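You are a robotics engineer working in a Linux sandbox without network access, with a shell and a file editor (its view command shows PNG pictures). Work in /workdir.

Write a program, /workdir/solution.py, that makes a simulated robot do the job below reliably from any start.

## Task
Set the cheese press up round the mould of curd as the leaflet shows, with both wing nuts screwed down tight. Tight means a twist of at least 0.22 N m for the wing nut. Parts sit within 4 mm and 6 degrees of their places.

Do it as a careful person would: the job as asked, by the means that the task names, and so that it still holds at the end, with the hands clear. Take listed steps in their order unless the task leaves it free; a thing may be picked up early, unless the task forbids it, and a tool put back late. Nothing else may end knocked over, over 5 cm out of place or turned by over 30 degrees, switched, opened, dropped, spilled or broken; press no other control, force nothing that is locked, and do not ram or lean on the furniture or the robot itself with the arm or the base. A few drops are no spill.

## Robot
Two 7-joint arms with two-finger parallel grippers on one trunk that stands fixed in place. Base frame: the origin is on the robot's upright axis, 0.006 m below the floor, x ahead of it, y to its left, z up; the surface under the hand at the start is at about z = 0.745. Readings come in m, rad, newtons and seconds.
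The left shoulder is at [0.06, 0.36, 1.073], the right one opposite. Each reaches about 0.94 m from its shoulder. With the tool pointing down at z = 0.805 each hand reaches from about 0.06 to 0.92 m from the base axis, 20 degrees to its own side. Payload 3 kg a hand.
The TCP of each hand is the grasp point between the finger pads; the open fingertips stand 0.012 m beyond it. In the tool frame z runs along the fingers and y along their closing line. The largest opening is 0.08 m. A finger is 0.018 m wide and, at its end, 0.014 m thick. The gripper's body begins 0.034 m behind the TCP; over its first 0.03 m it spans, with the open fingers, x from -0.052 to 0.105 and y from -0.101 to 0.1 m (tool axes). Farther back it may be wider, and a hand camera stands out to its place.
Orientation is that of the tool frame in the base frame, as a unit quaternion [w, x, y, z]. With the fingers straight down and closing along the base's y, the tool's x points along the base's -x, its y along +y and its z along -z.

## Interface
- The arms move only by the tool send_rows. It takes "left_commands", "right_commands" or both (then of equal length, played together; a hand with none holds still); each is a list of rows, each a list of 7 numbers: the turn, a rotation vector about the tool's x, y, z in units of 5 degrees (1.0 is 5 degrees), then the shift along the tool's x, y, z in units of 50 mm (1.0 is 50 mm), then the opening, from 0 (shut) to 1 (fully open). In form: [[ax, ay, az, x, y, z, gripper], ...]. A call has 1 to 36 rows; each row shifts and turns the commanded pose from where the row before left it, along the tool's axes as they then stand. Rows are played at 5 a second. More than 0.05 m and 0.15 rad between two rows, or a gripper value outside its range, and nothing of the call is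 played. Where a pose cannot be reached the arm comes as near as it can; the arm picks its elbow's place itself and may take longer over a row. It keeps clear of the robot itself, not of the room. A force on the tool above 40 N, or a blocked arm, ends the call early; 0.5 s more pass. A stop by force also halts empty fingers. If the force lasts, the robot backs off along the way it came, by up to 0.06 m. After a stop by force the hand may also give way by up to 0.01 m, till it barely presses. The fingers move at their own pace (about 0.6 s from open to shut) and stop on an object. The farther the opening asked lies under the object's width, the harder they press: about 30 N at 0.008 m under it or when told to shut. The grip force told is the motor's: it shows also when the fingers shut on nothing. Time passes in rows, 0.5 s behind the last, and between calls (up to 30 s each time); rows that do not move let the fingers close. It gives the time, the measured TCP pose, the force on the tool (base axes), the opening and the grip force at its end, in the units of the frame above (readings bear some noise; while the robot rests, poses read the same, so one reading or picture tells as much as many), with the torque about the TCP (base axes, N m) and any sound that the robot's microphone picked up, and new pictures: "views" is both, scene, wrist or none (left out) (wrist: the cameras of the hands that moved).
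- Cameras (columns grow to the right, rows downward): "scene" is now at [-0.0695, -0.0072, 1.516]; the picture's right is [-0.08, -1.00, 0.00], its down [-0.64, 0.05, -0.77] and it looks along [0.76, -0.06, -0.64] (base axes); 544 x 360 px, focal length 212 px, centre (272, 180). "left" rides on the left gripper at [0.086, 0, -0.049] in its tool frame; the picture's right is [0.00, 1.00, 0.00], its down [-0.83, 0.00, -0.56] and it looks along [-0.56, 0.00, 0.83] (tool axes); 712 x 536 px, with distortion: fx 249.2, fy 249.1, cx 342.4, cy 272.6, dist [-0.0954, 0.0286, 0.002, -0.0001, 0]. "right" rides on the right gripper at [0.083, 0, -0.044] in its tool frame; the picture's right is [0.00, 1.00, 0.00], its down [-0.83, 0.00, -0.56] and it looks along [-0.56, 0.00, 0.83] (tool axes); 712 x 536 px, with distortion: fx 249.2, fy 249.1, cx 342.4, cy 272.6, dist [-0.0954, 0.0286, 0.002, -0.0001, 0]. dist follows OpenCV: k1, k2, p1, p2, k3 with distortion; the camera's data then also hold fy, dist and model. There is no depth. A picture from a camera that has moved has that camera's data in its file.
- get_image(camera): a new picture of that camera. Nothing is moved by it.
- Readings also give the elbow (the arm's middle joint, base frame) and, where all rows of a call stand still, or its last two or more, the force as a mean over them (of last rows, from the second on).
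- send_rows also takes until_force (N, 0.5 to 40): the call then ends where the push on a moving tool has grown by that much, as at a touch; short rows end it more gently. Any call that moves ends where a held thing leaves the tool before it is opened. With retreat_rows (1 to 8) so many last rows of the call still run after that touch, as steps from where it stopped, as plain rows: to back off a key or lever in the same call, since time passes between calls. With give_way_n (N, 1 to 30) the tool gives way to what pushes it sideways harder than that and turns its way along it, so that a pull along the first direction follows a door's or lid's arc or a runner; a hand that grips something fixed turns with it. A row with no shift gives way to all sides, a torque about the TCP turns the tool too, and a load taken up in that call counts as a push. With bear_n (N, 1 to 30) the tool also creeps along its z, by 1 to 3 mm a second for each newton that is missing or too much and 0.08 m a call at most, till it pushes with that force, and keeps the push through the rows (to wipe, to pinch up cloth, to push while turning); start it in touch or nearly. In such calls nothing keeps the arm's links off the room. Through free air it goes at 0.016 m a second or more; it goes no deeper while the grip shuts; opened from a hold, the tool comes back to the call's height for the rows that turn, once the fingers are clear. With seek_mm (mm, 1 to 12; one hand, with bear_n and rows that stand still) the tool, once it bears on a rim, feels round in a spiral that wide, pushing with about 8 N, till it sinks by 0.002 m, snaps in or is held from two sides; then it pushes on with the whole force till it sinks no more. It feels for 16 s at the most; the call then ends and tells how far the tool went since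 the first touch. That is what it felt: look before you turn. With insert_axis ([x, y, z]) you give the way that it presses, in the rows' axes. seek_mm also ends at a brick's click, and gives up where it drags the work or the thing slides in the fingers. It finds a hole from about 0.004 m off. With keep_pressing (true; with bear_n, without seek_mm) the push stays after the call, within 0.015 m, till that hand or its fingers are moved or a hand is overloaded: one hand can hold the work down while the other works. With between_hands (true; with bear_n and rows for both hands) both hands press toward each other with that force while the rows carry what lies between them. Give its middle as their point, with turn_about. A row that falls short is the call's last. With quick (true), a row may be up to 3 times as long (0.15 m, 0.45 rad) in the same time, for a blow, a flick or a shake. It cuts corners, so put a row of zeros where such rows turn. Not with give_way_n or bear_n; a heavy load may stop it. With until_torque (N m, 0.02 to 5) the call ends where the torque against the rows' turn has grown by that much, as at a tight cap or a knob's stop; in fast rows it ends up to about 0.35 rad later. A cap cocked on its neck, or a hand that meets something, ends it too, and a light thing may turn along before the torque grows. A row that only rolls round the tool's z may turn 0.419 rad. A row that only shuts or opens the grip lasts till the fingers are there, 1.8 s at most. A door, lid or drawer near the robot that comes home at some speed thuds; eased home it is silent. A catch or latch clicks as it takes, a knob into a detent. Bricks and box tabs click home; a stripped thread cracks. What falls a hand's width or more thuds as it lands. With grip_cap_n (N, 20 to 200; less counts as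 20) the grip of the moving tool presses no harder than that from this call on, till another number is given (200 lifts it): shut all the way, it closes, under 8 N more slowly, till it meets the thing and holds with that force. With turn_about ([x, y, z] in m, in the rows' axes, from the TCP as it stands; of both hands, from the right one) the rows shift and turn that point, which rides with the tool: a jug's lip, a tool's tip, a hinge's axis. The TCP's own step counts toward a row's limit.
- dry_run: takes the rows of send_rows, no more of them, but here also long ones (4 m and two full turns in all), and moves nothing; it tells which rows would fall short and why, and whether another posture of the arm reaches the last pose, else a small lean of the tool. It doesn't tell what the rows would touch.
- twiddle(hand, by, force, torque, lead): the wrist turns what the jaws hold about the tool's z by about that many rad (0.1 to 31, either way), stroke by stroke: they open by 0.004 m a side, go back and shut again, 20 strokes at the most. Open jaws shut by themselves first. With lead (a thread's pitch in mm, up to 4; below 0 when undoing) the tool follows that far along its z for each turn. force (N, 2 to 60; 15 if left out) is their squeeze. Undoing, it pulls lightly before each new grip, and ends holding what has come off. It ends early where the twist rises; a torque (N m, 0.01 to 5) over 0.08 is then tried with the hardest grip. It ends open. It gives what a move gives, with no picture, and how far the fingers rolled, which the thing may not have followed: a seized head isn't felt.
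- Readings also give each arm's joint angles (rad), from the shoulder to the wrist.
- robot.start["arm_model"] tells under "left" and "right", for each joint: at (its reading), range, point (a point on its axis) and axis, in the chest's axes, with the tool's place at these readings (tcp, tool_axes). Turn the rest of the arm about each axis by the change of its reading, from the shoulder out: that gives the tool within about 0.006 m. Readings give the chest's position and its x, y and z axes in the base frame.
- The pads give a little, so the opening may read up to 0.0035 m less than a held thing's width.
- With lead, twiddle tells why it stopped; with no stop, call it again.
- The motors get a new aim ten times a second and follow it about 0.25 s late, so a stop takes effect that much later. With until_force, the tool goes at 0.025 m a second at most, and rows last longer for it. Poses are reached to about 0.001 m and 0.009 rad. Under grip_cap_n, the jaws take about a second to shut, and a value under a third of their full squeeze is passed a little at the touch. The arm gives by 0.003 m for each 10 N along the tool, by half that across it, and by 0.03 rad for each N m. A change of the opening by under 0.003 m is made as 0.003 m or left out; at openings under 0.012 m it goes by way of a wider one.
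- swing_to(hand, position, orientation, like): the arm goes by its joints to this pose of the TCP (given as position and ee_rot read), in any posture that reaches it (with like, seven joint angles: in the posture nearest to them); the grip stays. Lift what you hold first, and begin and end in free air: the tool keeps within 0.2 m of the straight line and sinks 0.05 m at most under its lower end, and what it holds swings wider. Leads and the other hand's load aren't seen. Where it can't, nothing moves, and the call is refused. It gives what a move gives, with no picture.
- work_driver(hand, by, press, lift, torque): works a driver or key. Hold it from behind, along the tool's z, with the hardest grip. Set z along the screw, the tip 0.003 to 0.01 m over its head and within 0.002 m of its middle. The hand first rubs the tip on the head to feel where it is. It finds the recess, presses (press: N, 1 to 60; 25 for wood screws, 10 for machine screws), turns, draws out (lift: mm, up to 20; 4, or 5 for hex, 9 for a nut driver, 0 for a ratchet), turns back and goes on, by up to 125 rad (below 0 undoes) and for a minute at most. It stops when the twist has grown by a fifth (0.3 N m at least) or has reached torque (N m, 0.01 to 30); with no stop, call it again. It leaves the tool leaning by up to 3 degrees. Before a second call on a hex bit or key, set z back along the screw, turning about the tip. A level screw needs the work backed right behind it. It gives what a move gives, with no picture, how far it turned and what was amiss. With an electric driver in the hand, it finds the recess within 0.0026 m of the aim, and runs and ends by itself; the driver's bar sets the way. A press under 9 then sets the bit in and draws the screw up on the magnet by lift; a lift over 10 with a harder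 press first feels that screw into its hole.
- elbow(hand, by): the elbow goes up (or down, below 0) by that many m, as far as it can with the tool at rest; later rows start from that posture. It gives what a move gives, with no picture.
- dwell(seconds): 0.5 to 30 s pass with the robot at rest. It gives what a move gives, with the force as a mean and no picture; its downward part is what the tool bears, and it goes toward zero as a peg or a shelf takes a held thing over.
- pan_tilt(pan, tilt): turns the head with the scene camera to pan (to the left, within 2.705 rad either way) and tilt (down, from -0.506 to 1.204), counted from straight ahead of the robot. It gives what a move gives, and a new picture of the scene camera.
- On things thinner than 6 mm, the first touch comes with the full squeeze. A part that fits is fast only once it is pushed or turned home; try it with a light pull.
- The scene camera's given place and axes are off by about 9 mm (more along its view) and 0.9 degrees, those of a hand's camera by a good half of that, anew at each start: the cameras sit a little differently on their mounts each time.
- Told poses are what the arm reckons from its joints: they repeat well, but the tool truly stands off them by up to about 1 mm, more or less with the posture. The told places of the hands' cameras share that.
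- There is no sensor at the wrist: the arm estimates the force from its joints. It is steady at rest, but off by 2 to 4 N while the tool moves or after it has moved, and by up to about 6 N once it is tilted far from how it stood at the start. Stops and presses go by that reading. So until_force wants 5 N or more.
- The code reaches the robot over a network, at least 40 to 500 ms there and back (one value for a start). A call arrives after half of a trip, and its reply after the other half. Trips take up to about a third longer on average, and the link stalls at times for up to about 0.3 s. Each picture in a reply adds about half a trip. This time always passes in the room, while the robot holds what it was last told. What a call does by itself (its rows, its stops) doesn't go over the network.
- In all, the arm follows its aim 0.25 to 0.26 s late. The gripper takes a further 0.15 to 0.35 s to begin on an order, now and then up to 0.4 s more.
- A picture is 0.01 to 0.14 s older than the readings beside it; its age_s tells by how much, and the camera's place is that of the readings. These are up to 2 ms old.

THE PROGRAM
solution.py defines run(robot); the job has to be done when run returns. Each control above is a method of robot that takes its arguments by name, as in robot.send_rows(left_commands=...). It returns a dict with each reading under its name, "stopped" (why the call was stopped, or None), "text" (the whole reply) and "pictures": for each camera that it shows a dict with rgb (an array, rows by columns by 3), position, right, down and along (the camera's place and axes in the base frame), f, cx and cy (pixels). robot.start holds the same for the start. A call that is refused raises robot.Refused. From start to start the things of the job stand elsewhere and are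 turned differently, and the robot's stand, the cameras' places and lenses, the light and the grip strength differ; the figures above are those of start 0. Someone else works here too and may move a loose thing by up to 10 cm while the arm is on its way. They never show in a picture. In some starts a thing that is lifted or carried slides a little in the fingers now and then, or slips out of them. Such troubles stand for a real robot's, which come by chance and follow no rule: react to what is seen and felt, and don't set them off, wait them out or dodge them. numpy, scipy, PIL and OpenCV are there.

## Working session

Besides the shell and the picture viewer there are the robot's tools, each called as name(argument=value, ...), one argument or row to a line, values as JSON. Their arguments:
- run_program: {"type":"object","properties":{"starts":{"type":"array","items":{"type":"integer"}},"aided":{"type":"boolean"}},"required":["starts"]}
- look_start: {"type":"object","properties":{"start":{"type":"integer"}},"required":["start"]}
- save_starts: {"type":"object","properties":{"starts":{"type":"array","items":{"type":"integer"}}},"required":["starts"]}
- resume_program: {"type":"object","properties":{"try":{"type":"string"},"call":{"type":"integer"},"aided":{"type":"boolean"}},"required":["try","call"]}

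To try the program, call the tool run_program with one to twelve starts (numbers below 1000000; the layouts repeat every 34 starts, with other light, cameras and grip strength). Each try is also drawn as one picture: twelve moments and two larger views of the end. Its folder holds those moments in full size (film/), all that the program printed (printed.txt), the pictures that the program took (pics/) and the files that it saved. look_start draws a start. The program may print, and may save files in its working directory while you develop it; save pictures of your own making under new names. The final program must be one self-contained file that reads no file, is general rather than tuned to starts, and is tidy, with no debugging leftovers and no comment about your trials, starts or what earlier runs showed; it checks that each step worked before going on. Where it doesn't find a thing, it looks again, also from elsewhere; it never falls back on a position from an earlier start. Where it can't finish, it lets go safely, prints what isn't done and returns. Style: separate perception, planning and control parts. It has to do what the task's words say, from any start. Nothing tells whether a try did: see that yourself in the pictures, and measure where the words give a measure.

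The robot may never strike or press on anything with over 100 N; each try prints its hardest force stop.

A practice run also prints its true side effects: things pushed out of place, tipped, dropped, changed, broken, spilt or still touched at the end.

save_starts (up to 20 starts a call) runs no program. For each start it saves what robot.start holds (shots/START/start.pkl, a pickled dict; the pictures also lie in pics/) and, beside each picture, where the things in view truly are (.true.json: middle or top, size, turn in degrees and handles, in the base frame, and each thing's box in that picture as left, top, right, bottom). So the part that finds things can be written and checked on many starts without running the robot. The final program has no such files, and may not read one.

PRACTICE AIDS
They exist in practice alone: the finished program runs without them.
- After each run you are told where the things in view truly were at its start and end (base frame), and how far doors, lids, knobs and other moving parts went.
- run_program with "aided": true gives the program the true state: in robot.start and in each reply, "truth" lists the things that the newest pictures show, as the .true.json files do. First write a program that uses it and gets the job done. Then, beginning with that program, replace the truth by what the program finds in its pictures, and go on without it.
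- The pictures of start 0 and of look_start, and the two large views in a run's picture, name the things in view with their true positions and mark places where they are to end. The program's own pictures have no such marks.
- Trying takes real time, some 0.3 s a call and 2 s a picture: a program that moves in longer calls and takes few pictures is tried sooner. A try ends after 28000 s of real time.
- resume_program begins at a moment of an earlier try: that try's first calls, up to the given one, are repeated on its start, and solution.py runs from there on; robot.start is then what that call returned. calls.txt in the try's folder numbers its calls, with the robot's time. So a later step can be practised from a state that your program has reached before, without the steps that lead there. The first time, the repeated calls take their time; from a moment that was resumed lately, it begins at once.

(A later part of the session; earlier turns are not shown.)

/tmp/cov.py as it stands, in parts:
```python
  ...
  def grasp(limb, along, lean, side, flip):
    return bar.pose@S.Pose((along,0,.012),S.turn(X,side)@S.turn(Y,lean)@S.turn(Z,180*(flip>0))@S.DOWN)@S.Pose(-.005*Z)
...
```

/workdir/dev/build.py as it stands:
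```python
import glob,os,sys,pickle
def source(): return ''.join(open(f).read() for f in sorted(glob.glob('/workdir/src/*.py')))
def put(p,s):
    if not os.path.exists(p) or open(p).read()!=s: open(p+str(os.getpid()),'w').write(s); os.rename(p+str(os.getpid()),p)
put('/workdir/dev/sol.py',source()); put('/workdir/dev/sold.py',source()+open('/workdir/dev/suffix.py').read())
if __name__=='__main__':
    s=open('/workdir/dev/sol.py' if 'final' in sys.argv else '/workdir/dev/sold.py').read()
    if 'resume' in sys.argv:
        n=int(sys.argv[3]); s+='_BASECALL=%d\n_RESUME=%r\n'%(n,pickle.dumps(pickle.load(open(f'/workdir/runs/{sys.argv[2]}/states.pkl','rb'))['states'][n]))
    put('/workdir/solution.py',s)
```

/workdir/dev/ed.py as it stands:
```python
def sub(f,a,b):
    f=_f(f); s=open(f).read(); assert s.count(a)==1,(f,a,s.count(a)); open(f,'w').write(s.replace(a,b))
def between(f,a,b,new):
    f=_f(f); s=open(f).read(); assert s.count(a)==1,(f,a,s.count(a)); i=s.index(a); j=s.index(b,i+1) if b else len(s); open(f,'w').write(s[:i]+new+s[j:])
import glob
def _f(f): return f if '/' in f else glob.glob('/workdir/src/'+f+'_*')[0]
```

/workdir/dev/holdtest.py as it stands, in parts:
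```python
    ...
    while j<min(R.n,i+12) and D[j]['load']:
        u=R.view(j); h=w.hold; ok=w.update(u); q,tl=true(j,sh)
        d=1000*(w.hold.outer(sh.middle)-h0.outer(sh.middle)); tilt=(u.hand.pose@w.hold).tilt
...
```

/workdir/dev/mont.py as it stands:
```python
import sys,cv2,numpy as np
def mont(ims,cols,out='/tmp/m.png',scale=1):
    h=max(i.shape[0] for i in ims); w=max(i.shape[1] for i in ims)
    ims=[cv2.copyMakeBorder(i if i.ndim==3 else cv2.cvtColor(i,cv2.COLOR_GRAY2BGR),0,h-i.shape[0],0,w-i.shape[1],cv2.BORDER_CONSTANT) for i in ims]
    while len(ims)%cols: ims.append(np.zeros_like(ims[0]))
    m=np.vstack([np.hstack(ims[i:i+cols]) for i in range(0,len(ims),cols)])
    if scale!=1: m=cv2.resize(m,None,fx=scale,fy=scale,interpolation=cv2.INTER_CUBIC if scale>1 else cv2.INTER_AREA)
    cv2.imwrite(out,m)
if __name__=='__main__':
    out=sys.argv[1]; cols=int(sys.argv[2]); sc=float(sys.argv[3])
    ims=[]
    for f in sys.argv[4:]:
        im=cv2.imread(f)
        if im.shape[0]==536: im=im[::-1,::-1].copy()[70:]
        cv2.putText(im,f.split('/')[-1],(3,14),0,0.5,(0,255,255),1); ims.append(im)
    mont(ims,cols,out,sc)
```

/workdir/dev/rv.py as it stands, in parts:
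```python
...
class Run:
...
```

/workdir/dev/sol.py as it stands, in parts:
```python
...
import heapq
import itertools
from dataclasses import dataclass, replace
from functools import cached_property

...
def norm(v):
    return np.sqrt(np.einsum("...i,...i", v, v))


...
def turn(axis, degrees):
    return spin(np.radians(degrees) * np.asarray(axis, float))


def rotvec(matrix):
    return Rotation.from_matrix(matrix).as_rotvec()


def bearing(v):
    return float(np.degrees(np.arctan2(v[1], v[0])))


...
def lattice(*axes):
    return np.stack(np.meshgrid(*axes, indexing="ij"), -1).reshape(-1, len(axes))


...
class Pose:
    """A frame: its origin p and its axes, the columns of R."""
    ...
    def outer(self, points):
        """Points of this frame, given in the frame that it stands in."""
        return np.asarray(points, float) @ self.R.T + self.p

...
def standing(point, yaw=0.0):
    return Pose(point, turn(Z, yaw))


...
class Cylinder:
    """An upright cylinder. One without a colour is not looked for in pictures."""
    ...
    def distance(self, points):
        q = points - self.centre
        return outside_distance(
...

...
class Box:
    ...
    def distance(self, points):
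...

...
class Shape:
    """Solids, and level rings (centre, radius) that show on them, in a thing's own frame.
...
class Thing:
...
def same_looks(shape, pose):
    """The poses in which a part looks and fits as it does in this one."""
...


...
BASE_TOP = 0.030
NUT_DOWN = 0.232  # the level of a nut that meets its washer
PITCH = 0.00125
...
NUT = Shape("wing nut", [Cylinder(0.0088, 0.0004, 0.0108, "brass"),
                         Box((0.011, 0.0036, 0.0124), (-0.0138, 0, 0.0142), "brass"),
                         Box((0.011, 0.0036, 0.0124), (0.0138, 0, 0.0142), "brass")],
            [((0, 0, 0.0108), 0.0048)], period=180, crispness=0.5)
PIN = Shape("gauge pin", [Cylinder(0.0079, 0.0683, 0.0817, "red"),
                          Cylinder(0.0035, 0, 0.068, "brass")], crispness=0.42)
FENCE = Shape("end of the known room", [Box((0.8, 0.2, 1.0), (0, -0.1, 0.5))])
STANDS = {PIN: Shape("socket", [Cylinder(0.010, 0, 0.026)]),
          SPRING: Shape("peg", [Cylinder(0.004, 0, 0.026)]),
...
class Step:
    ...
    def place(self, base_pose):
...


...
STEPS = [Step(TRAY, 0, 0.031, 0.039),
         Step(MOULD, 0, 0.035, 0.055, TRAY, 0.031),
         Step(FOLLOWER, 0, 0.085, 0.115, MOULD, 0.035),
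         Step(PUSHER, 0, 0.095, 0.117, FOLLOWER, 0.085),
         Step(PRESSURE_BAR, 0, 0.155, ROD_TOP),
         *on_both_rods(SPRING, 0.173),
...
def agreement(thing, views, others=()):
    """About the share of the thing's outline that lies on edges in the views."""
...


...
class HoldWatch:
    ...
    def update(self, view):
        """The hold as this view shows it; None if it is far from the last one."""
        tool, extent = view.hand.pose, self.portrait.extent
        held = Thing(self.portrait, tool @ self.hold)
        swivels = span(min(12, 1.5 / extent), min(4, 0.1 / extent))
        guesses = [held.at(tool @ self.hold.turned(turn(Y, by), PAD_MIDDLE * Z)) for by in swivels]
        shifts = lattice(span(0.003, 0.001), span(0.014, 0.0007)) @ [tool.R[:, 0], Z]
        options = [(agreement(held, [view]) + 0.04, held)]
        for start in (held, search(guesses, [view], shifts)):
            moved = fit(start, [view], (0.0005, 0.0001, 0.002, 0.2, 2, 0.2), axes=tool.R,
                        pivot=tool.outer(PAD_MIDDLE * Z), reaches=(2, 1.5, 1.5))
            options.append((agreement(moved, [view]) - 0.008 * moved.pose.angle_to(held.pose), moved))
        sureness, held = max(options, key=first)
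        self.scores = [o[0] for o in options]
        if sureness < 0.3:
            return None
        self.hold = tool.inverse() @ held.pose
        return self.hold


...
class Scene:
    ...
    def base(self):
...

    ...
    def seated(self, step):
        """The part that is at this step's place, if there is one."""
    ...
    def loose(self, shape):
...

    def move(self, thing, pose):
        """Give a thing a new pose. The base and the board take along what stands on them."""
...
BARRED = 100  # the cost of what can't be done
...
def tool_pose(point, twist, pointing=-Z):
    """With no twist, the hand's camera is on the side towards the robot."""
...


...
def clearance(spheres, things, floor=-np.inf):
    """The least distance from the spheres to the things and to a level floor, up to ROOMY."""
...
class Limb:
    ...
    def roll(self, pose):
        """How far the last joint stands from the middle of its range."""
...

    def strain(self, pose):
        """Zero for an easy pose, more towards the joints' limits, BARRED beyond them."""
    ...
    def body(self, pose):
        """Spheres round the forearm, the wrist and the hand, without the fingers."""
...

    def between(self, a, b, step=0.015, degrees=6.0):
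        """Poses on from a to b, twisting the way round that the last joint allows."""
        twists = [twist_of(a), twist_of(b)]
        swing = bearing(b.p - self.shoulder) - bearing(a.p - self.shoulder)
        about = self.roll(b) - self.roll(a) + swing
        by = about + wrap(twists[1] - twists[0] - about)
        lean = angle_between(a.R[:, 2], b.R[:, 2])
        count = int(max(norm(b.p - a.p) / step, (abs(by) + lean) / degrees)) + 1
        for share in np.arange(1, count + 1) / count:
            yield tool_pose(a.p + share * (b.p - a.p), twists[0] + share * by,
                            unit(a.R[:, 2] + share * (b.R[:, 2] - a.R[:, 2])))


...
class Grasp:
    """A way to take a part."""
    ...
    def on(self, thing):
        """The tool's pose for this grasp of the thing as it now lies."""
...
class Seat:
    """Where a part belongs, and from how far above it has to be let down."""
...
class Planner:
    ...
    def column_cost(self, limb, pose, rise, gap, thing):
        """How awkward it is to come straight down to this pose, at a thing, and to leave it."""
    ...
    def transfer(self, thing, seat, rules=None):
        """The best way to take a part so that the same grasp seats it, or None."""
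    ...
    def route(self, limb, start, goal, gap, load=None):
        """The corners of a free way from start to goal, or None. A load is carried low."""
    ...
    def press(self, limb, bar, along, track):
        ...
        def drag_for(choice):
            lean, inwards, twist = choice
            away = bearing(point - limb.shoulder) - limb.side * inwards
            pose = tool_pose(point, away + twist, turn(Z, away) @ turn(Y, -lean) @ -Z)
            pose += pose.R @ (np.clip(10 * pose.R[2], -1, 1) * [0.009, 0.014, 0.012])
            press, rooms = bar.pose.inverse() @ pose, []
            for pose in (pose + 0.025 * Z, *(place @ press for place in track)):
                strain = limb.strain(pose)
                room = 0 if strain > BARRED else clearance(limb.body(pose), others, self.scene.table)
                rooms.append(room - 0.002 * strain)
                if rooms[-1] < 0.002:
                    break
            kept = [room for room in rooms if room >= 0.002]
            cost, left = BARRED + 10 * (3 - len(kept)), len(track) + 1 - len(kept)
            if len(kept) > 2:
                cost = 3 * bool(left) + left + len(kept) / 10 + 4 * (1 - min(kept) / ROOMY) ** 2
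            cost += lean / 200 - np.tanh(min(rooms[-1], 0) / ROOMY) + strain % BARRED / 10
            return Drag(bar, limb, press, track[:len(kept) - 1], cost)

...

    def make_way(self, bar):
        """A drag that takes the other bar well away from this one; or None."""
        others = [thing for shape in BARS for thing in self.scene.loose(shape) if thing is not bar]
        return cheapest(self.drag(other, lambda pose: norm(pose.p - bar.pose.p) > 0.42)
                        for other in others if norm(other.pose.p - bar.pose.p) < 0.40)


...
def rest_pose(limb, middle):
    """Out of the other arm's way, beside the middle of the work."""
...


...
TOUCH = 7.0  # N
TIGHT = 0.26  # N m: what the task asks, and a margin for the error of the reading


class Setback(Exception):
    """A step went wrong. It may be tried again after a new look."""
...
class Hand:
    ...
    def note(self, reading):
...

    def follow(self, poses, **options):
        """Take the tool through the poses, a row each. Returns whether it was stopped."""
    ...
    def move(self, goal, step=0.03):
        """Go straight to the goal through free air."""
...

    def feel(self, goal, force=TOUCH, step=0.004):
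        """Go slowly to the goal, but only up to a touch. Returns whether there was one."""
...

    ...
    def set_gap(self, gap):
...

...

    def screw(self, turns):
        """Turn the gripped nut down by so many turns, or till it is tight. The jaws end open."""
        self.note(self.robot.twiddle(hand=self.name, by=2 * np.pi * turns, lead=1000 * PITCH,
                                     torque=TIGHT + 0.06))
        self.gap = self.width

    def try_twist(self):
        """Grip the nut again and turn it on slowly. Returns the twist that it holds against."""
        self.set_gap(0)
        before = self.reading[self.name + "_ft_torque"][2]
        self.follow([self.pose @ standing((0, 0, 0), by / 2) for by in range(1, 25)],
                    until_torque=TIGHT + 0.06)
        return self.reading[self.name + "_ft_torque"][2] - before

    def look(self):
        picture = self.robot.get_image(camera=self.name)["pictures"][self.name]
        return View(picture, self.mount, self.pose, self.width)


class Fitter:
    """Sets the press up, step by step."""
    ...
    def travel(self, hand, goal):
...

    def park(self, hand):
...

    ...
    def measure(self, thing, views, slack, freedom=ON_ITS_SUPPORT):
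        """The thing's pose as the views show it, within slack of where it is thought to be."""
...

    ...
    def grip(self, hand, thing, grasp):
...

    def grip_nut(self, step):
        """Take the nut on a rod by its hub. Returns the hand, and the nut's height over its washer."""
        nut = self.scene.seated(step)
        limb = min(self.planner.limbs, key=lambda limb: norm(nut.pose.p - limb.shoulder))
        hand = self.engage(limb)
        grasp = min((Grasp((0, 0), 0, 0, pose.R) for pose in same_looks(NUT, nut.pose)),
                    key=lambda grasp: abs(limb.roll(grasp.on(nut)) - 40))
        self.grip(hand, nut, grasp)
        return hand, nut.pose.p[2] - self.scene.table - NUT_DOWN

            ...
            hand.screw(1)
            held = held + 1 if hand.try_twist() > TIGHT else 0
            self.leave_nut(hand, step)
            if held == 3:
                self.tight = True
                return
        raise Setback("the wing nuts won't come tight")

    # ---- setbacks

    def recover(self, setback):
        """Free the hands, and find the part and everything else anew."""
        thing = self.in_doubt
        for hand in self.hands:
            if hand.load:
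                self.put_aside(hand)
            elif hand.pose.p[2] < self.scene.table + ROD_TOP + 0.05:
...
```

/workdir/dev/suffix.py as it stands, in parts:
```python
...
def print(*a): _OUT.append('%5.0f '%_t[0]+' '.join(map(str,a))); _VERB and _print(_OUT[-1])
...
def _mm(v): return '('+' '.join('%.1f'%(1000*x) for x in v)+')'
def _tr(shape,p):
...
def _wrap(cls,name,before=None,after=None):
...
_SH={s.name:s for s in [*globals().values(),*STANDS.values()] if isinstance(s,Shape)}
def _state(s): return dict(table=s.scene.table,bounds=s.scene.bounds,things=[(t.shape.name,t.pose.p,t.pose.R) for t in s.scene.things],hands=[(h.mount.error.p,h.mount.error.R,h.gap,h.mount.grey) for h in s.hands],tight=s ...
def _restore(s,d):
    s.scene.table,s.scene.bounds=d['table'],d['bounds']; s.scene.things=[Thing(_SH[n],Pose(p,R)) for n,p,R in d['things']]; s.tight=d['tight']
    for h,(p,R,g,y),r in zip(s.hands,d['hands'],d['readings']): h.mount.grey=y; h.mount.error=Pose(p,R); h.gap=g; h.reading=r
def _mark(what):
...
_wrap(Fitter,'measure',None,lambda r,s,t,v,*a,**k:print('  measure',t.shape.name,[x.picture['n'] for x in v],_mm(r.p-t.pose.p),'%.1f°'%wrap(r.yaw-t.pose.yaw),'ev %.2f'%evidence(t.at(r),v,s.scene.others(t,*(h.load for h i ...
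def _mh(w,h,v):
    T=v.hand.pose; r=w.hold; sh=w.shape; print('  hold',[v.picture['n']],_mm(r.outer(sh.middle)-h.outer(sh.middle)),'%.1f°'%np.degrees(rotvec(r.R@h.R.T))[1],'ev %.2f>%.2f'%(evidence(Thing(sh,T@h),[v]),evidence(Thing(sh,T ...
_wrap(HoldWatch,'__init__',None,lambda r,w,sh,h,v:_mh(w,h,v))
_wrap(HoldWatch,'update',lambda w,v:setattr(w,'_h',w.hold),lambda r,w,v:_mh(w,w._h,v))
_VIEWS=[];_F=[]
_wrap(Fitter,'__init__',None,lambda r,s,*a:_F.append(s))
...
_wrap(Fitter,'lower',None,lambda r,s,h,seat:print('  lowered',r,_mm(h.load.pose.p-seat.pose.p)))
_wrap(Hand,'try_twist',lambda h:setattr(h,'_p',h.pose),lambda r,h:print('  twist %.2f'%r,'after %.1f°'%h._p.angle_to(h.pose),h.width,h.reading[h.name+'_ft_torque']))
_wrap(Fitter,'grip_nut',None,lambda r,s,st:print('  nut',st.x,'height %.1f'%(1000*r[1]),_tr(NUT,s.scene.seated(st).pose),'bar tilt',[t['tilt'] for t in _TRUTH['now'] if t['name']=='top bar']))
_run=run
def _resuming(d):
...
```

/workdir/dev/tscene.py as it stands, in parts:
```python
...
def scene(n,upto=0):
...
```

```bash
cd /workdir/dev && python - <<'E'
from ed import *
sub('a','import itertools\n','import itertools\nfrom contextlib import contextmanager\n')
sub('b','NUT_DOWN = 0.232 ','NUT_DOWN = 0.2315 ')
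sub('b','''STANDS = {PIN''','''SWEEP = Shape("room for a hand that turns a nut", [Cylinder(0.15, 0.02, 0.6)])
STANDS = {PIN''')
sub('e','''            lean, inwards, twist = choice
            away = bearing(point - limb.shoulder) - limb.side * inwards
            pose = tool_pose(point, away + twist, turn(Z, away) @ turn(Y, -lean) @ -Z)
            pose += pose.R @ (np.clip(10 * pose.R[2], -1, 1) * [0.009, 0.014, 0.012])
''','''            pose = limb.touching(point, *choice)
''')
sub('e','''    def between(self, a, b, step=0.015''','''    def touching(self, point, lean, inwards, twist):
        """The tool's pose with its shut fingertips down on a point, leaning away from the arm."""
        away = bearing(point - self.shoulder) - self.side * inwards
        pose = tool_pose(point, away + twist, turn(Z, away) @ turn(Y, -lean) @ -Z)
        return pose + pose.R @ (np.clip(10 * pose.R[2], -1, 1) * [0.009, 0.014, 0.012])

    def between(self, a, b, step=0.015''')
sub('e','''    def make_way(self, bar):''','''    def steadying(self, limb, nut):
        """The pose in which a hand bears on the base while the other one turns a nut; or None."""
        corners = self.scene.base.pose.outer(lattice([-0.1, 0.1], [-0.055, 0.055], [BASE_TOP]))
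        corner = corners[norm(corners - limb.shoulder).argmin()]
        options = []
        for choice in lattice([30, 40, 50, 60], range(-20, 61, 20), range(-90, 270, 45)):
            pose = limb.touching(corner, *choice)
            if clearance(limb.body(pose + 0.03 * Z), [Thing(SWEEP, nut.pose)]) > 0.02:
                options.append((self.column_cost(limb, pose + 0.01 * Z, 0.02, 0, None)
                                + choice[0] / 100 + abs(limb.roll(pose)) / 400, pose))
        cost, pose = min(options, key=first, default=(BARRED, None))
        return pose if cost < BARRED else None

    def make_way(self, bar):''')
between('f','    def screw(self, turns):','    def look(self):','''    def screw(self, turns):
        """Turn the gripped nut down by so many turns. Returns whether the twist stopped it."""
        self.note(self.robot.twiddle(hand=self.name, by=2 * np.pi * turns, lead=1000 * PITCH,
                                     torque=FULL_TWIST))
        stopped, self.gap = bool(self.reading["stopped"]), self.width
        self.set_gap(PAST_THE_WINGS)
        return stopped

    def squeeze(self):
        """Shut the jaws and open them again. Returns the twist about the upright that this made.

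        The arm rests meanwhile, so that the error of its reading drops out.
        """
        twists = []
        for gap in (self.gap, 0, self.gap):
            self.set_gap(gap)
            twists.append(self.reading[self.name + "_ft_torque"][2])
        return np.dot(twists, [-0.5, 1, -0.5])

''')
sub('f','''TIGHT = 0.26  # N m: what the task asks, and a margin for the error of the reading
''','''TIGHT = 0.22  # N m
FULL_TWIST = 0.38  # N m; a moving arm reads the twist only roughly
PAST_THE_WINGS = 0.046
''')
between('f','    def grip_nut(self, step):','    # ---- setbacks','''    @contextmanager
    def steadied(self, nut):
        """Gives the hand that is to turn a nut, while the other one holds the loose base down."""
        hand, helper = sorted(self.hands, key=lambda hand: norm(nut.pose.p - hand.limb.shoulder))
        pose = self.planner.steadying(helper.limb, nut)
        if not pose:
            raise Setback("there is no room to hold the base down")
        self.park(hand)
        helper.set_gap(0)
        self.travel(helper, pose + 0.03 * Z)
        try:
            if not helper.feel(pose + -0.008 * Z) or helper.pose.p[2] > pose.p[2] + 0.006:
                raise Setback("the fingers did not meet the base")
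            helper.follow([helper.pose] * 6, bear_n=14, keep_pressing=True)
            yield hand
        finally:
            helper.move(helper.pose + 0.03 * Z, 0.01)

    def nut_grasp(self, hand, nut):
        """The grasp of a nut's hub that leaves the wrist room to turn it on."""
        return min((Grasp((0, 0), 0, 0, pose.R) for pose in same_looks(NUT, nut.pose)),
                   key=lambda grasp: abs(hand.limb.roll(grasp.on(nut)) - 40))

    def holds_tight(self, hand, nut):
        """Whether the nut stands the twist of jaws that shut askew on its wings."""
        nut.pose = self.measure(nut, [hand.look()], 0.004)
        askew = self.nut_grasp(hand, nut).on(nut) @ standing((0, 0, 0), 50)
        hand.move(Pose(hand.pose.p, askew.R))
        return hand.squeeze() > TIGHT

    def screw_down(self, nut, tight):
        """Screw a nut down till it meets its washer, or on till it is tight."""
        with self.steadied(nut) as hand:
            for _ in range(10):
                self.grip(hand, nut, self.nut_grasp(hand, nut))
                turns = (nut.pose.p[2] - self.scene.table - NUT_DOWN) / PITCH
                if turns > 4:
                    hand.follow([hand.pose @ standing((0, 0, 0), by) for by in range(10, 91, 10)],
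                                bear_n=5)
                stopped = hand.screw(2.5 if tight else np.clip(turns, 0.1, 2.5))
                nut.pose = Pose((hand.pose @ hand.hold).p, nut.pose.R)
                done = stopped and self.holds_tight(hand, nut) if tight else turns < 2.5
                hand.move(hand.pose + 0.045 * Z, 0.015)
                nut.pose = self.measure(nut, [hand.look()], 0.005)
                if done and nut.pose.p[2] < self.scene.table + NUT_DOWN + 0.003:
                    return
        raise Setback("a wing nut won't go down tight")

    def tighten(self):
        """The bars rock on the pusher, so one nut comes tight only once the other one is down."""
        one, other = (self.scene.seated(step) for step in STEPS if step.shape is NUT)
        for nut, tight in ((one, False), (other, True), (one, True)):
            self.screw_down(nut, tight)
        self.tight = True

''')
S='/workdir/dev/suffix.py'
between(S,"def _mh(w,h,v):","_VIEWS=[]","""def _mh(w,h,v):
    T=v.hand.pose; r=w.hold; sh=_SH[w.portrait.name]; print('  hold',[v.picture['n']],_mm(r.outer(sh.middle)-h.outer(sh.middle)),'%.1f°'%np.degrees(rotvec(r.R@h.R.T))[1],'ag %.2f>%.2f'%(agreement(Thing(w.portrait,T@h),[v]),agreement(Thing(w.portrait,T@r),[v])),_tr(sh,T@r))
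_wrap(HoldWatch,'__init__',None,lambda r,w,sh,h,v:_mh(w,h,v))
_wrap(HoldWatch,'update',lambda w,v:setattr(w,'_h',w.hold),lambda r,w,v:_mh(w,w._h,v))
""")
between(S,"_wrap(Hand,'try_twist'","_run=run","""_wrap(Hand,'squeeze',None,lambda r,h:print('  squeeze %.2f'%r))
_wrap(Fitter,'screw_down',lambda s,n,t:print(' screw_down',_mm(n.pose.p),t))
def _nuts(): T=_F[-1].scene.table; return [(t['name'][:3],round(1000*(t['foot_top_z'][0]-T),1),t['yaw'],t['tilt']) for t in _TRUTH.get('now',[]) if t['name'] in ('wing nut','top bar')]
_wrap(Hand,'screw',lambda h,t:print('  screw %.1f'%t,h.name,'at %.1f'%(1000*((h.pose@h.hold).p[2]-_F[-1].scene.table)),_nuts()))
""")
sub(S,"h.gap,h.mount.grey) for h in s.hands],","h.gap,h.mount.grey) for h in s.hands],places=[(h.mount.place.p,h.mount.place.R) for h in s.hands],")
sub(S,"    for h,(p,R,g,y),r in zip","    for h,q in zip(s.hands,d.get('places',())): h.mount.place=Pose(*q)\n    for h,(p,R,g,y),r in zip")
sub('d',"        self.scores = [o[0] for o in options]\n","")
sub('/workdir/dev/holdtest.py',"ok=w.update(u);","a=S.agreement(S.Thing(w.portrait,u.hand.pose@h),[u]); ok=w.update(u); w.scores=[a+.04,S.agreement(S.Thing(w.portrait,u.hand.pose@w.hold),[u])];")
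E
cat plantest.py tscene.py
```

```text
from tscene import *
for n in map(int,sys.argv[1:]):
    o=[]
    for up in (4,7):
        sc,P=scene(n%100,up); st=S.STEPS[up]; t=sc.all(st.shape)[0]; seat=S.Seat(st.place(sc.base.pose),st.entry-st.level); tr=P.transfer(t,seat); msg=''
        while (tr is None or tr.cost>4.5) and len(msg)<200:
            t0=time.time(); d=P.shift(t,seat); p0=t.pose
            if not d: msg+='[NODRAG]';break
            if isinstance(d,S.Drag):
                room=min(S.clearance(d.limb.body(p@d.press),sc.others(d.bar),sc.table) for p in d.track); d.bar.pose=d.track[-1]
                msg+='[%s a%d room%d lean%d'%('RL'[d.limb.side>0],100*d.press.p[0],1000*room,180-d.press.tilt)
            else:
                msg+='[relay %s room%d lean%d'%('RL'[d.limb.side>0],1000*S.clearance(d.limb.body(d.grasp.on(t)),sc.others(t),sc.table),d.grasp.lean); t.pose=d.seat.pose
            msg+=' %d,%d,%d %.0fs]'%(*(100*(t.pose.p-p0.p)[:2]).round(),round(t.pose.yaw-p0.yaw),time.time()-t0);tr=P.transfer(t,seat)
        o.append(msg+('%s%d c%.1f'%('RL'[tr.limb.side>0],tr.grasp.lean,tr.cost) if tr else 'NONE'))
    print(n,' || '.join(o),flush=True)
import build, sol as S, numpy as np, tools_truth as tt, time, sys, cv2, pickle
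np.set_printoptions(precision=3,suppress=True,linewidth=200)
SH={s.name:s for s in vars(S).values() if isinstance(s,S.Shape)}; SH['cheese press base']=S.BASE
L=[S.Limb(1,np.array([.06,.36,1.073])),S.Limb(-1,np.array([.06,-.36,1.073]))]
def scene(n,upto=0):
    T={}
    for t in tt.truth(n):
        if t['name'] in SH and t['name']!='leaflet': T[t['name'],round(t['centre'][0],2),round(t['centre'][1],2)]=S.Thing(SH[t['name']],S.standing([*t['centre'][:2],t['foot_top_z'][0]],t['yaw']))
    s=S.Scene(.74)
    for t in T.values(): s.add(t)
    far=max(t.skin[:,0].max() for t in s.things if abs(t.pose.p[1]-s.base.pose.p[1])<.33)
    D=pickle.load(open('/workdir/dev/leaflets.pkl','rb'))
    s.add(S.Thing(S.LEAFLET,S.standing([*D[n]['centre'][:2],s.table],D[n]['yaw']) if n in D else S.standing([far+.03+.096,s.base.pose.p[1],s.table],-90)))
    s.stake_out()
    for st in S.STEPS[:upto]:
        c=s.loose(st.shape)
        if c: c[0].pose=st.place(s.base.pose)
    return s,S.Planner(s,L)
```

```bash
cd /workdir/dev && sed -i 's/Cylinder(0.15, 0.02, 0.6)/Cylinder(0.17, 0.02, 0.6)/' ../src/b_shapes.py && cat > steadytest.py <<'E'
from tscene import *
for n in range(34):
    sc,P=scene(n,12); o=[]
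    for st in S.STEPS[10:12]:
        nut=sc.seated(st) or S.Thing(S.NUT,st.place(sc.base.pose)); a,b=sorted(L,key=lambda l:S.norm(nut.pose.p-l.shoulder)); t0=time.time(); p=P.steadying(b,nut)
        rt=p and P.route(b,S.rest_pose(b,sc.base.pose.p[1]),p+.03*S.Z,0)
        o.append('RL'[a.side>0]+' s%.1f '%a.strain(S.tool_pose(nut.pose.p+.06*S.Z,0))+('NONE' if not p else 'l%d c%.1f w%d r%s'%(round(180-p.tilt),P.column_cost(b,p+.01*S.Z,.02,0,None),1000*(S.Thing(S.SWEEP,nut.pose).distance(b.body(p)[:,:3])-b.body(p)[:,3]).min(),rt and len(rt))))
    pin=sc.loose(S.PIN); st=S.STEPS[-1]; tr=pin and P.transfer(pin[0],S.Seat(st.place(sc.base.pose),st.entry-st.level))
    print(n,' | '.join(o),tr and 'pin %d c%.1f'%(tr.grasp.lean,tr.cost),end='\n' if n%2 else '  ||  ')
E
python steadytest.py
```

```text
0 R s0.4 l60 c1.5 w59 r1 | R s0.0 l40 c0.0 w32 r1 pin 0 c0.0  ||  1 L s0.0 l40 c0.2 w56 r1 | R s0.0 l40 c0.2 w100 r1 pin 0 c0.0
2 L s0.0 l40 c0.0 w44 r1 | R s0.0 l40 c0.2 w95 r1 pin 0 c0.0  ||  3 L s0.0 l40 c0.1 w49 r1 | R s0.0 l40 c0.0 w43 r1 pin 0 c0.0
4 L s0.0 l40 c0.1 w47 r1 | R s0.0 l40 c0.1 w49 r1 pin 0 c0.0  ||  5 L s0.0 l40 c0.0 w38 r1 | R s0.0 l40 c0.2 w97 r1 pin 0 c0.0
6 L s0.0 l40 c0.2 w102 r1 | R s0.0 l40 c0.1 w51 r1 pin 0 c0.0  ||  7 L s0.0 l40 c0.2 w100 r1 | R s0.0 l40 c0.2 w75 r1 pin 0 c0.0
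8 L s0.0 l40 c0.2 w97 r1 | R s0.0 l40 c0.0 w35 r1 pin 0 c0.0  ||  9 L s0.0 l40 c0.0 w36 r1 | R s0.0 l40 c0.2 w98 r1 pin 0 c0.0
10 L s0.0 l40 c0.0 w36 r1 | R s0.0 l40 c0.2 w97 r1 pin -15 c0.8  ||  11 L s0.0 l40 c0.0 w45 r1 | R s0.0 l40 c0.2 w102 r1 pin 0 c0.0
12 L s0.0 l40 c0.0 w45 r1 | R s0.0 l40 c0.1 w47 r1 pin 0 c0.1  ||  13 L s0.0 l40 c0.1 w48 r1 | R s0.0 l40 c0.2 w102 r1 pin 0 c0.0
14 L s0.0 l40 c0.2 w102 r1 | R s0.0 l40 c0.1 w46 r1 pin 0 c0.0  ||  15 L s0.0 l40 c0.2 w95 r1 | R s0.0 l40 c0.0 w43 r1 pin 0 c0.0
16 L s0.0 l40 c0.0 w44 r1 | R s0.2 l40 c0.2 w102 r1 pin -15 c0.8  ||  17 L s0.0 l40 c0.2 w99 r1 | R s0.0 l40 c0.0 w32 r1 pin 0 c0.0
18 L s0.0 l40 c0.2 w100 r1 | R s0.0 l40 c0.2 w54 r1 pin 0 c0.0  ||  19 L s0.0 l40 c0.2 w55 r1 | R s0.0 l40 c0.0 w42 r1 pin 0 c0.0
20 L s0.0 l40 c0.0 w42 r1 | R s0.0 l40 c0.2 w96 r1 pin 0 c0.0  ||  21 L s0.0 l40 c0.0 w32 r1 | R s0.0 l40 c0.2 w100 r1 pin 0 c0.0
22 R s0.0 l60 c1.5 w59 r1 | R s0.0 l40 c0.0 w31 r1 pin 0 c0.0  ||  23 L s0.0 l40 c0.0 w42 r1 | R s0.0 l40 c0.2 w96 r1 pin 0 c0.0
24 L s0.0 l40 c0.0 w44 r1 | R s0.0 l40 c0.2 w95 r1 pin 0 c0.0  ||  25 L s0.0 l40 c0.2 w100 r1 | R s0.0 l40 c0.2 w76 r1 pin 0 c0.0
26 L s0.0 l40 c0.2 w53 r1 | R s0.0 l40 c0.2 w101 r1 pin 0 c0.0  ||  27 L s0.0 l40 c0.2 w80 r1 | L s0.0 l60 c1.5 w66 r1 pin -15 c0.8
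28 L s0.0 l40 c0.0 w38 r1 | R s0.0 l40 c0.2 w97 r1 pin 0 c0.0  ||  29 L s0.0 l40 c0.1 w49 r1 | L s0.0 l60 c1.5 w58 r1 pin -15 c0.8
30 L s0.0 l40 c0.2 w97 r1 | R s0.0 l40 c0.0 w38 r1 pin 0 c0.0  ||  31 L s0.0 l40 c0.2 w95 r1 | R s0.0 l40 c0.0 w40 r1 pin 0 c0.2
32 L s0.0 l40 c0.3 w58 r1 | R s0.0 l40 c0.2 w98 r1 pin -15 c0.8  ||  33 L s0.0 l40 c0.2 w96 r1 | R s0.0 l40 c0.0 w38 r1 pin 0 c0.3
```

```bash
cd /workdir/dev && python build.py resume 017_start0 622 && cat >> ../solution.py <<'E'
def _exp(r,s):
    global FULL_TWIST
    nut=s.scene.seated(STEPS[-2])
    with s.steadied(nut) as hand:
        for FULL_TWIST in (0.38,0.6,0.9,1.4):
            print('EXP',FULL_TWIST)
            s.grip(hand,nut,s.nut_grasp(hand,nut)); hand.screw(1); s.holds_tight(hand,nut); hand.move(hand.pose+0.045*Z,0.015); nut.pose=s.measure(nut,[hand.look()],0.005)
    print(_nuts())
_wrap(Fitter,'assemble',None,_exp)
E
python -c "import ast;ast.parse(open('../solution.py').read())"; cd ..; python -c "import solution"; rm -rf __pycache__
```

```text
(no output)
```

resume_program(
  try="017_start0",
  call=622,
  aided=true,
)

```text
start 0: the program ran to its end; ended at 1051 s after 0 calls; force stops 0; side effects: none; picture: runs/018_start0/film.png
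truly, at the start (base frame, m): cheese press base middle [0.721, -0.097, 0.868], turned -105.0 degrees; whey tray middle [0.658, 0.146, 0.758], turned -108.0 degrees; cheese mould middle [0.833, 0.143, 0.786], turned -64.0 degrees; follower disc middle [0.778, 0.309, 0.761], turned -109.0 degrees; pusher block middle [0.666, 0.287, 0.775], turned -117.0 degrees; pressure bar middle [0.851, -0.09, 0.754], turned -95.0 degrees; gauge pin middle [0.745, -0.446, 0.794], turned -95.0 degrees; press spring middle [0.756, -0.306, 0.773], turned -95.0 degrees; press spring middle [0.751, -0.376, 0.773], turned -95.0 degrees; top bar middle [0.848, -0.396, 0.753], turned -95.0 degrees; steel washer middle [0.687, -0.3, 0.765], turned -95.0 degrees; steel washer middle [0.681, -0.37, 0.765], turned -95.0 degrees; wing nut middle [0.622, -0.295, 0.764], turned -95.0 degrees; wing nut middle [0.616, -0.365, 0.764], turned -95.0 degrees; fittings board middle [0.686, -0.366, 0.762], turned -95.0 degrees
truly, at the end (base frame, m): cheese press base middle [0.721, -0.097, 0.868], turned -105.0 degrees; whey tray middle [0.721, -0.096, 0.788], turned -122.0 degrees; cheese mould middle [0.72, -0.096, 0.82], turned -95.0 degrees; follower disc middle [0.72, -0.095, 0.846], turned -18.0 degrees; pusher block middle [0.72, -0.095, 0.87], turned -161.0 degrees; pressure bar middle [0.72, -0.097, 0.909], turned 75.0 degrees; press spring middle [0.7, -0.18, 0.938], turned -74.0 degrees; press spring middle [0.745, -0.011, 0.938], turned -58.0 degrees; top bar middle [0.72, -0.096, 0.966], turned -105.0 degrees; steel washer middle [0.699, -0.182, 0.976], turned -74.0 degrees; steel washer middle [0.744, -0.012, 0.976], turned -15.0 degrees; wing nut middle [0.699, -0.182, 0.995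], turned -104.0 degrees; wing nut middle [0.743, -0.012, 0.995], turned 75.0 degrees; fittings board middle [0.686, -0.366, 0.762], turned -95.0 degrees; leaflet middle [1.009, -0.212, 0.878], turned -99.0 degrees
```

```bash
cd /workdir/dev && ./lg 018_start0
```

```text
    0 t('==',what,st.shape.name,st.x,'call',n)
                                                  ~~~~~~^^^
  File "solution.py", line 1945, in _state
    def _state(s): return dict(table=s.scene.table,bounds=s.scene.bounds,things=[(t.shape.name,t.pose.p,t.pose.R) for t in s.scene.things],hands=[(h.mount.error.p,h.mount.error.R,h.gap,h.mou
                                                                                                                                                                                              
AttributeError: 'NoneType' object has no attribute 'p'

    0 real 0 s, cpu 1 s
```

```bash
cd /workdir/dev && tail -11 ../solution.py > exp1.py && head -2 exp1.py | cut -c1-60 && sed -i '/^_RESUME/d' exp1.py && python - <<'E'
from rv import *
for r in ('017_start0','017_start2','017_start4'):
    R=Run(r)
    for d in R.D['states'].values(): d['places']=[(R.M[h].place.p,R.M[h].place.R) for h in ('left','right')]
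    pickle.dump(R.D,open(R.dir+'/states.pkl','wb'))
E
python build.py resume 017_start0 622 && cat exp1.py >> ../solution.py
```

```text
_BASECALL=622
_RESUME=b'\x80\x04\x95\\\x1c\x00\x00\x00\x00\x00\x00}\x94(\x
```

resume_program(
  try="017_start0",
  call=622,
  aided=true,
)

```text
start 0: the program ran to its end; ended at 2469 s after 535 calls; force stops 0; side effects: none; picture: runs/019_start0/film.png
truly, at the start (base frame, m): cheese press base middle [0.721, -0.097, 0.868], turned -105.0 degrees; whey tray middle [0.658, 0.146, 0.758], turned -108.0 degrees; cheese mould middle [0.833, 0.143, 0.786], turned -64.0 degrees; follower disc middle [0.778, 0.309, 0.761], turned -109.0 degrees; pusher block middle [0.666, 0.287, 0.775], turned -117.0 degrees; pressure bar middle [0.851, -0.09, 0.754], turned -95.0 degrees; gauge pin middle [0.745, -0.446, 0.794], turned -95.0 degrees; press spring middle [0.756, -0.306, 0.773], turned -95.0 degrees; press spring middle [0.751, -0.376, 0.773], turned -95.0 degrees; top bar middle [0.848, -0.396, 0.753], turned -95.0 degrees; steel washer middle [0.687, -0.3, 0.765], turned -95.0 degrees; steel washer middle [0.681, -0.37, 0.765], turned -95.0 degrees; wing nut middle [0.622, -0.295, 0.764], turned -95.0 degrees; wing nut middle [0.616, -0.365, 0.764], turned -95.0 degrees; fittings board middle [0.686, -0.366, 0.762], turned -95.0 degrees
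truly, at the end (base frame, m): cheese press base middle [0.713, -0.097, 0.868], turned -111.0 degrees; whey tray middle [0.713, -0.097, 0.788], turned -128.0 degrees; cheese mould middle [0.712, -0.096, 0.82], turned -101.0 degrees; follower disc middle [0.712, -0.095, 0.846], turned -24.0 degrees; pusher block middle [0.713, -0.095, 0.87], turned -168.0 degrees; pressure bar middle [0.712, -0.098, 0.909], turned 69.0 degrees; gauge pin middle [0.523, -0.569, 0.752], turned -143.0 degrees; press spring middle [0.683, -0.178, 0.937], turned -81.0 degrees; press spring middle [0.746, -0.014, 0.938], turned -64.0 degrees; top bar middle [0.712, -0.097, 0.965], turned -111.0 degrees; steel washer middle [0.682, -0.18, 0.975], turned -81.0 degrees; steel washer middle [0.745, -0.015, 0.975], turned -21.0 degrees; wing nut middle [0.682, -0.18, 0.987], turned 21.0 degrees; wing nut middle [0.744, -0.015, 0.988], turned 111.0 degrees; leaflet middle [1.009, -0.212, 0.878], turned -99.0 degrees; fittings board middle [0.686, -0.366, 0.762], turned -95.0 degrees
```

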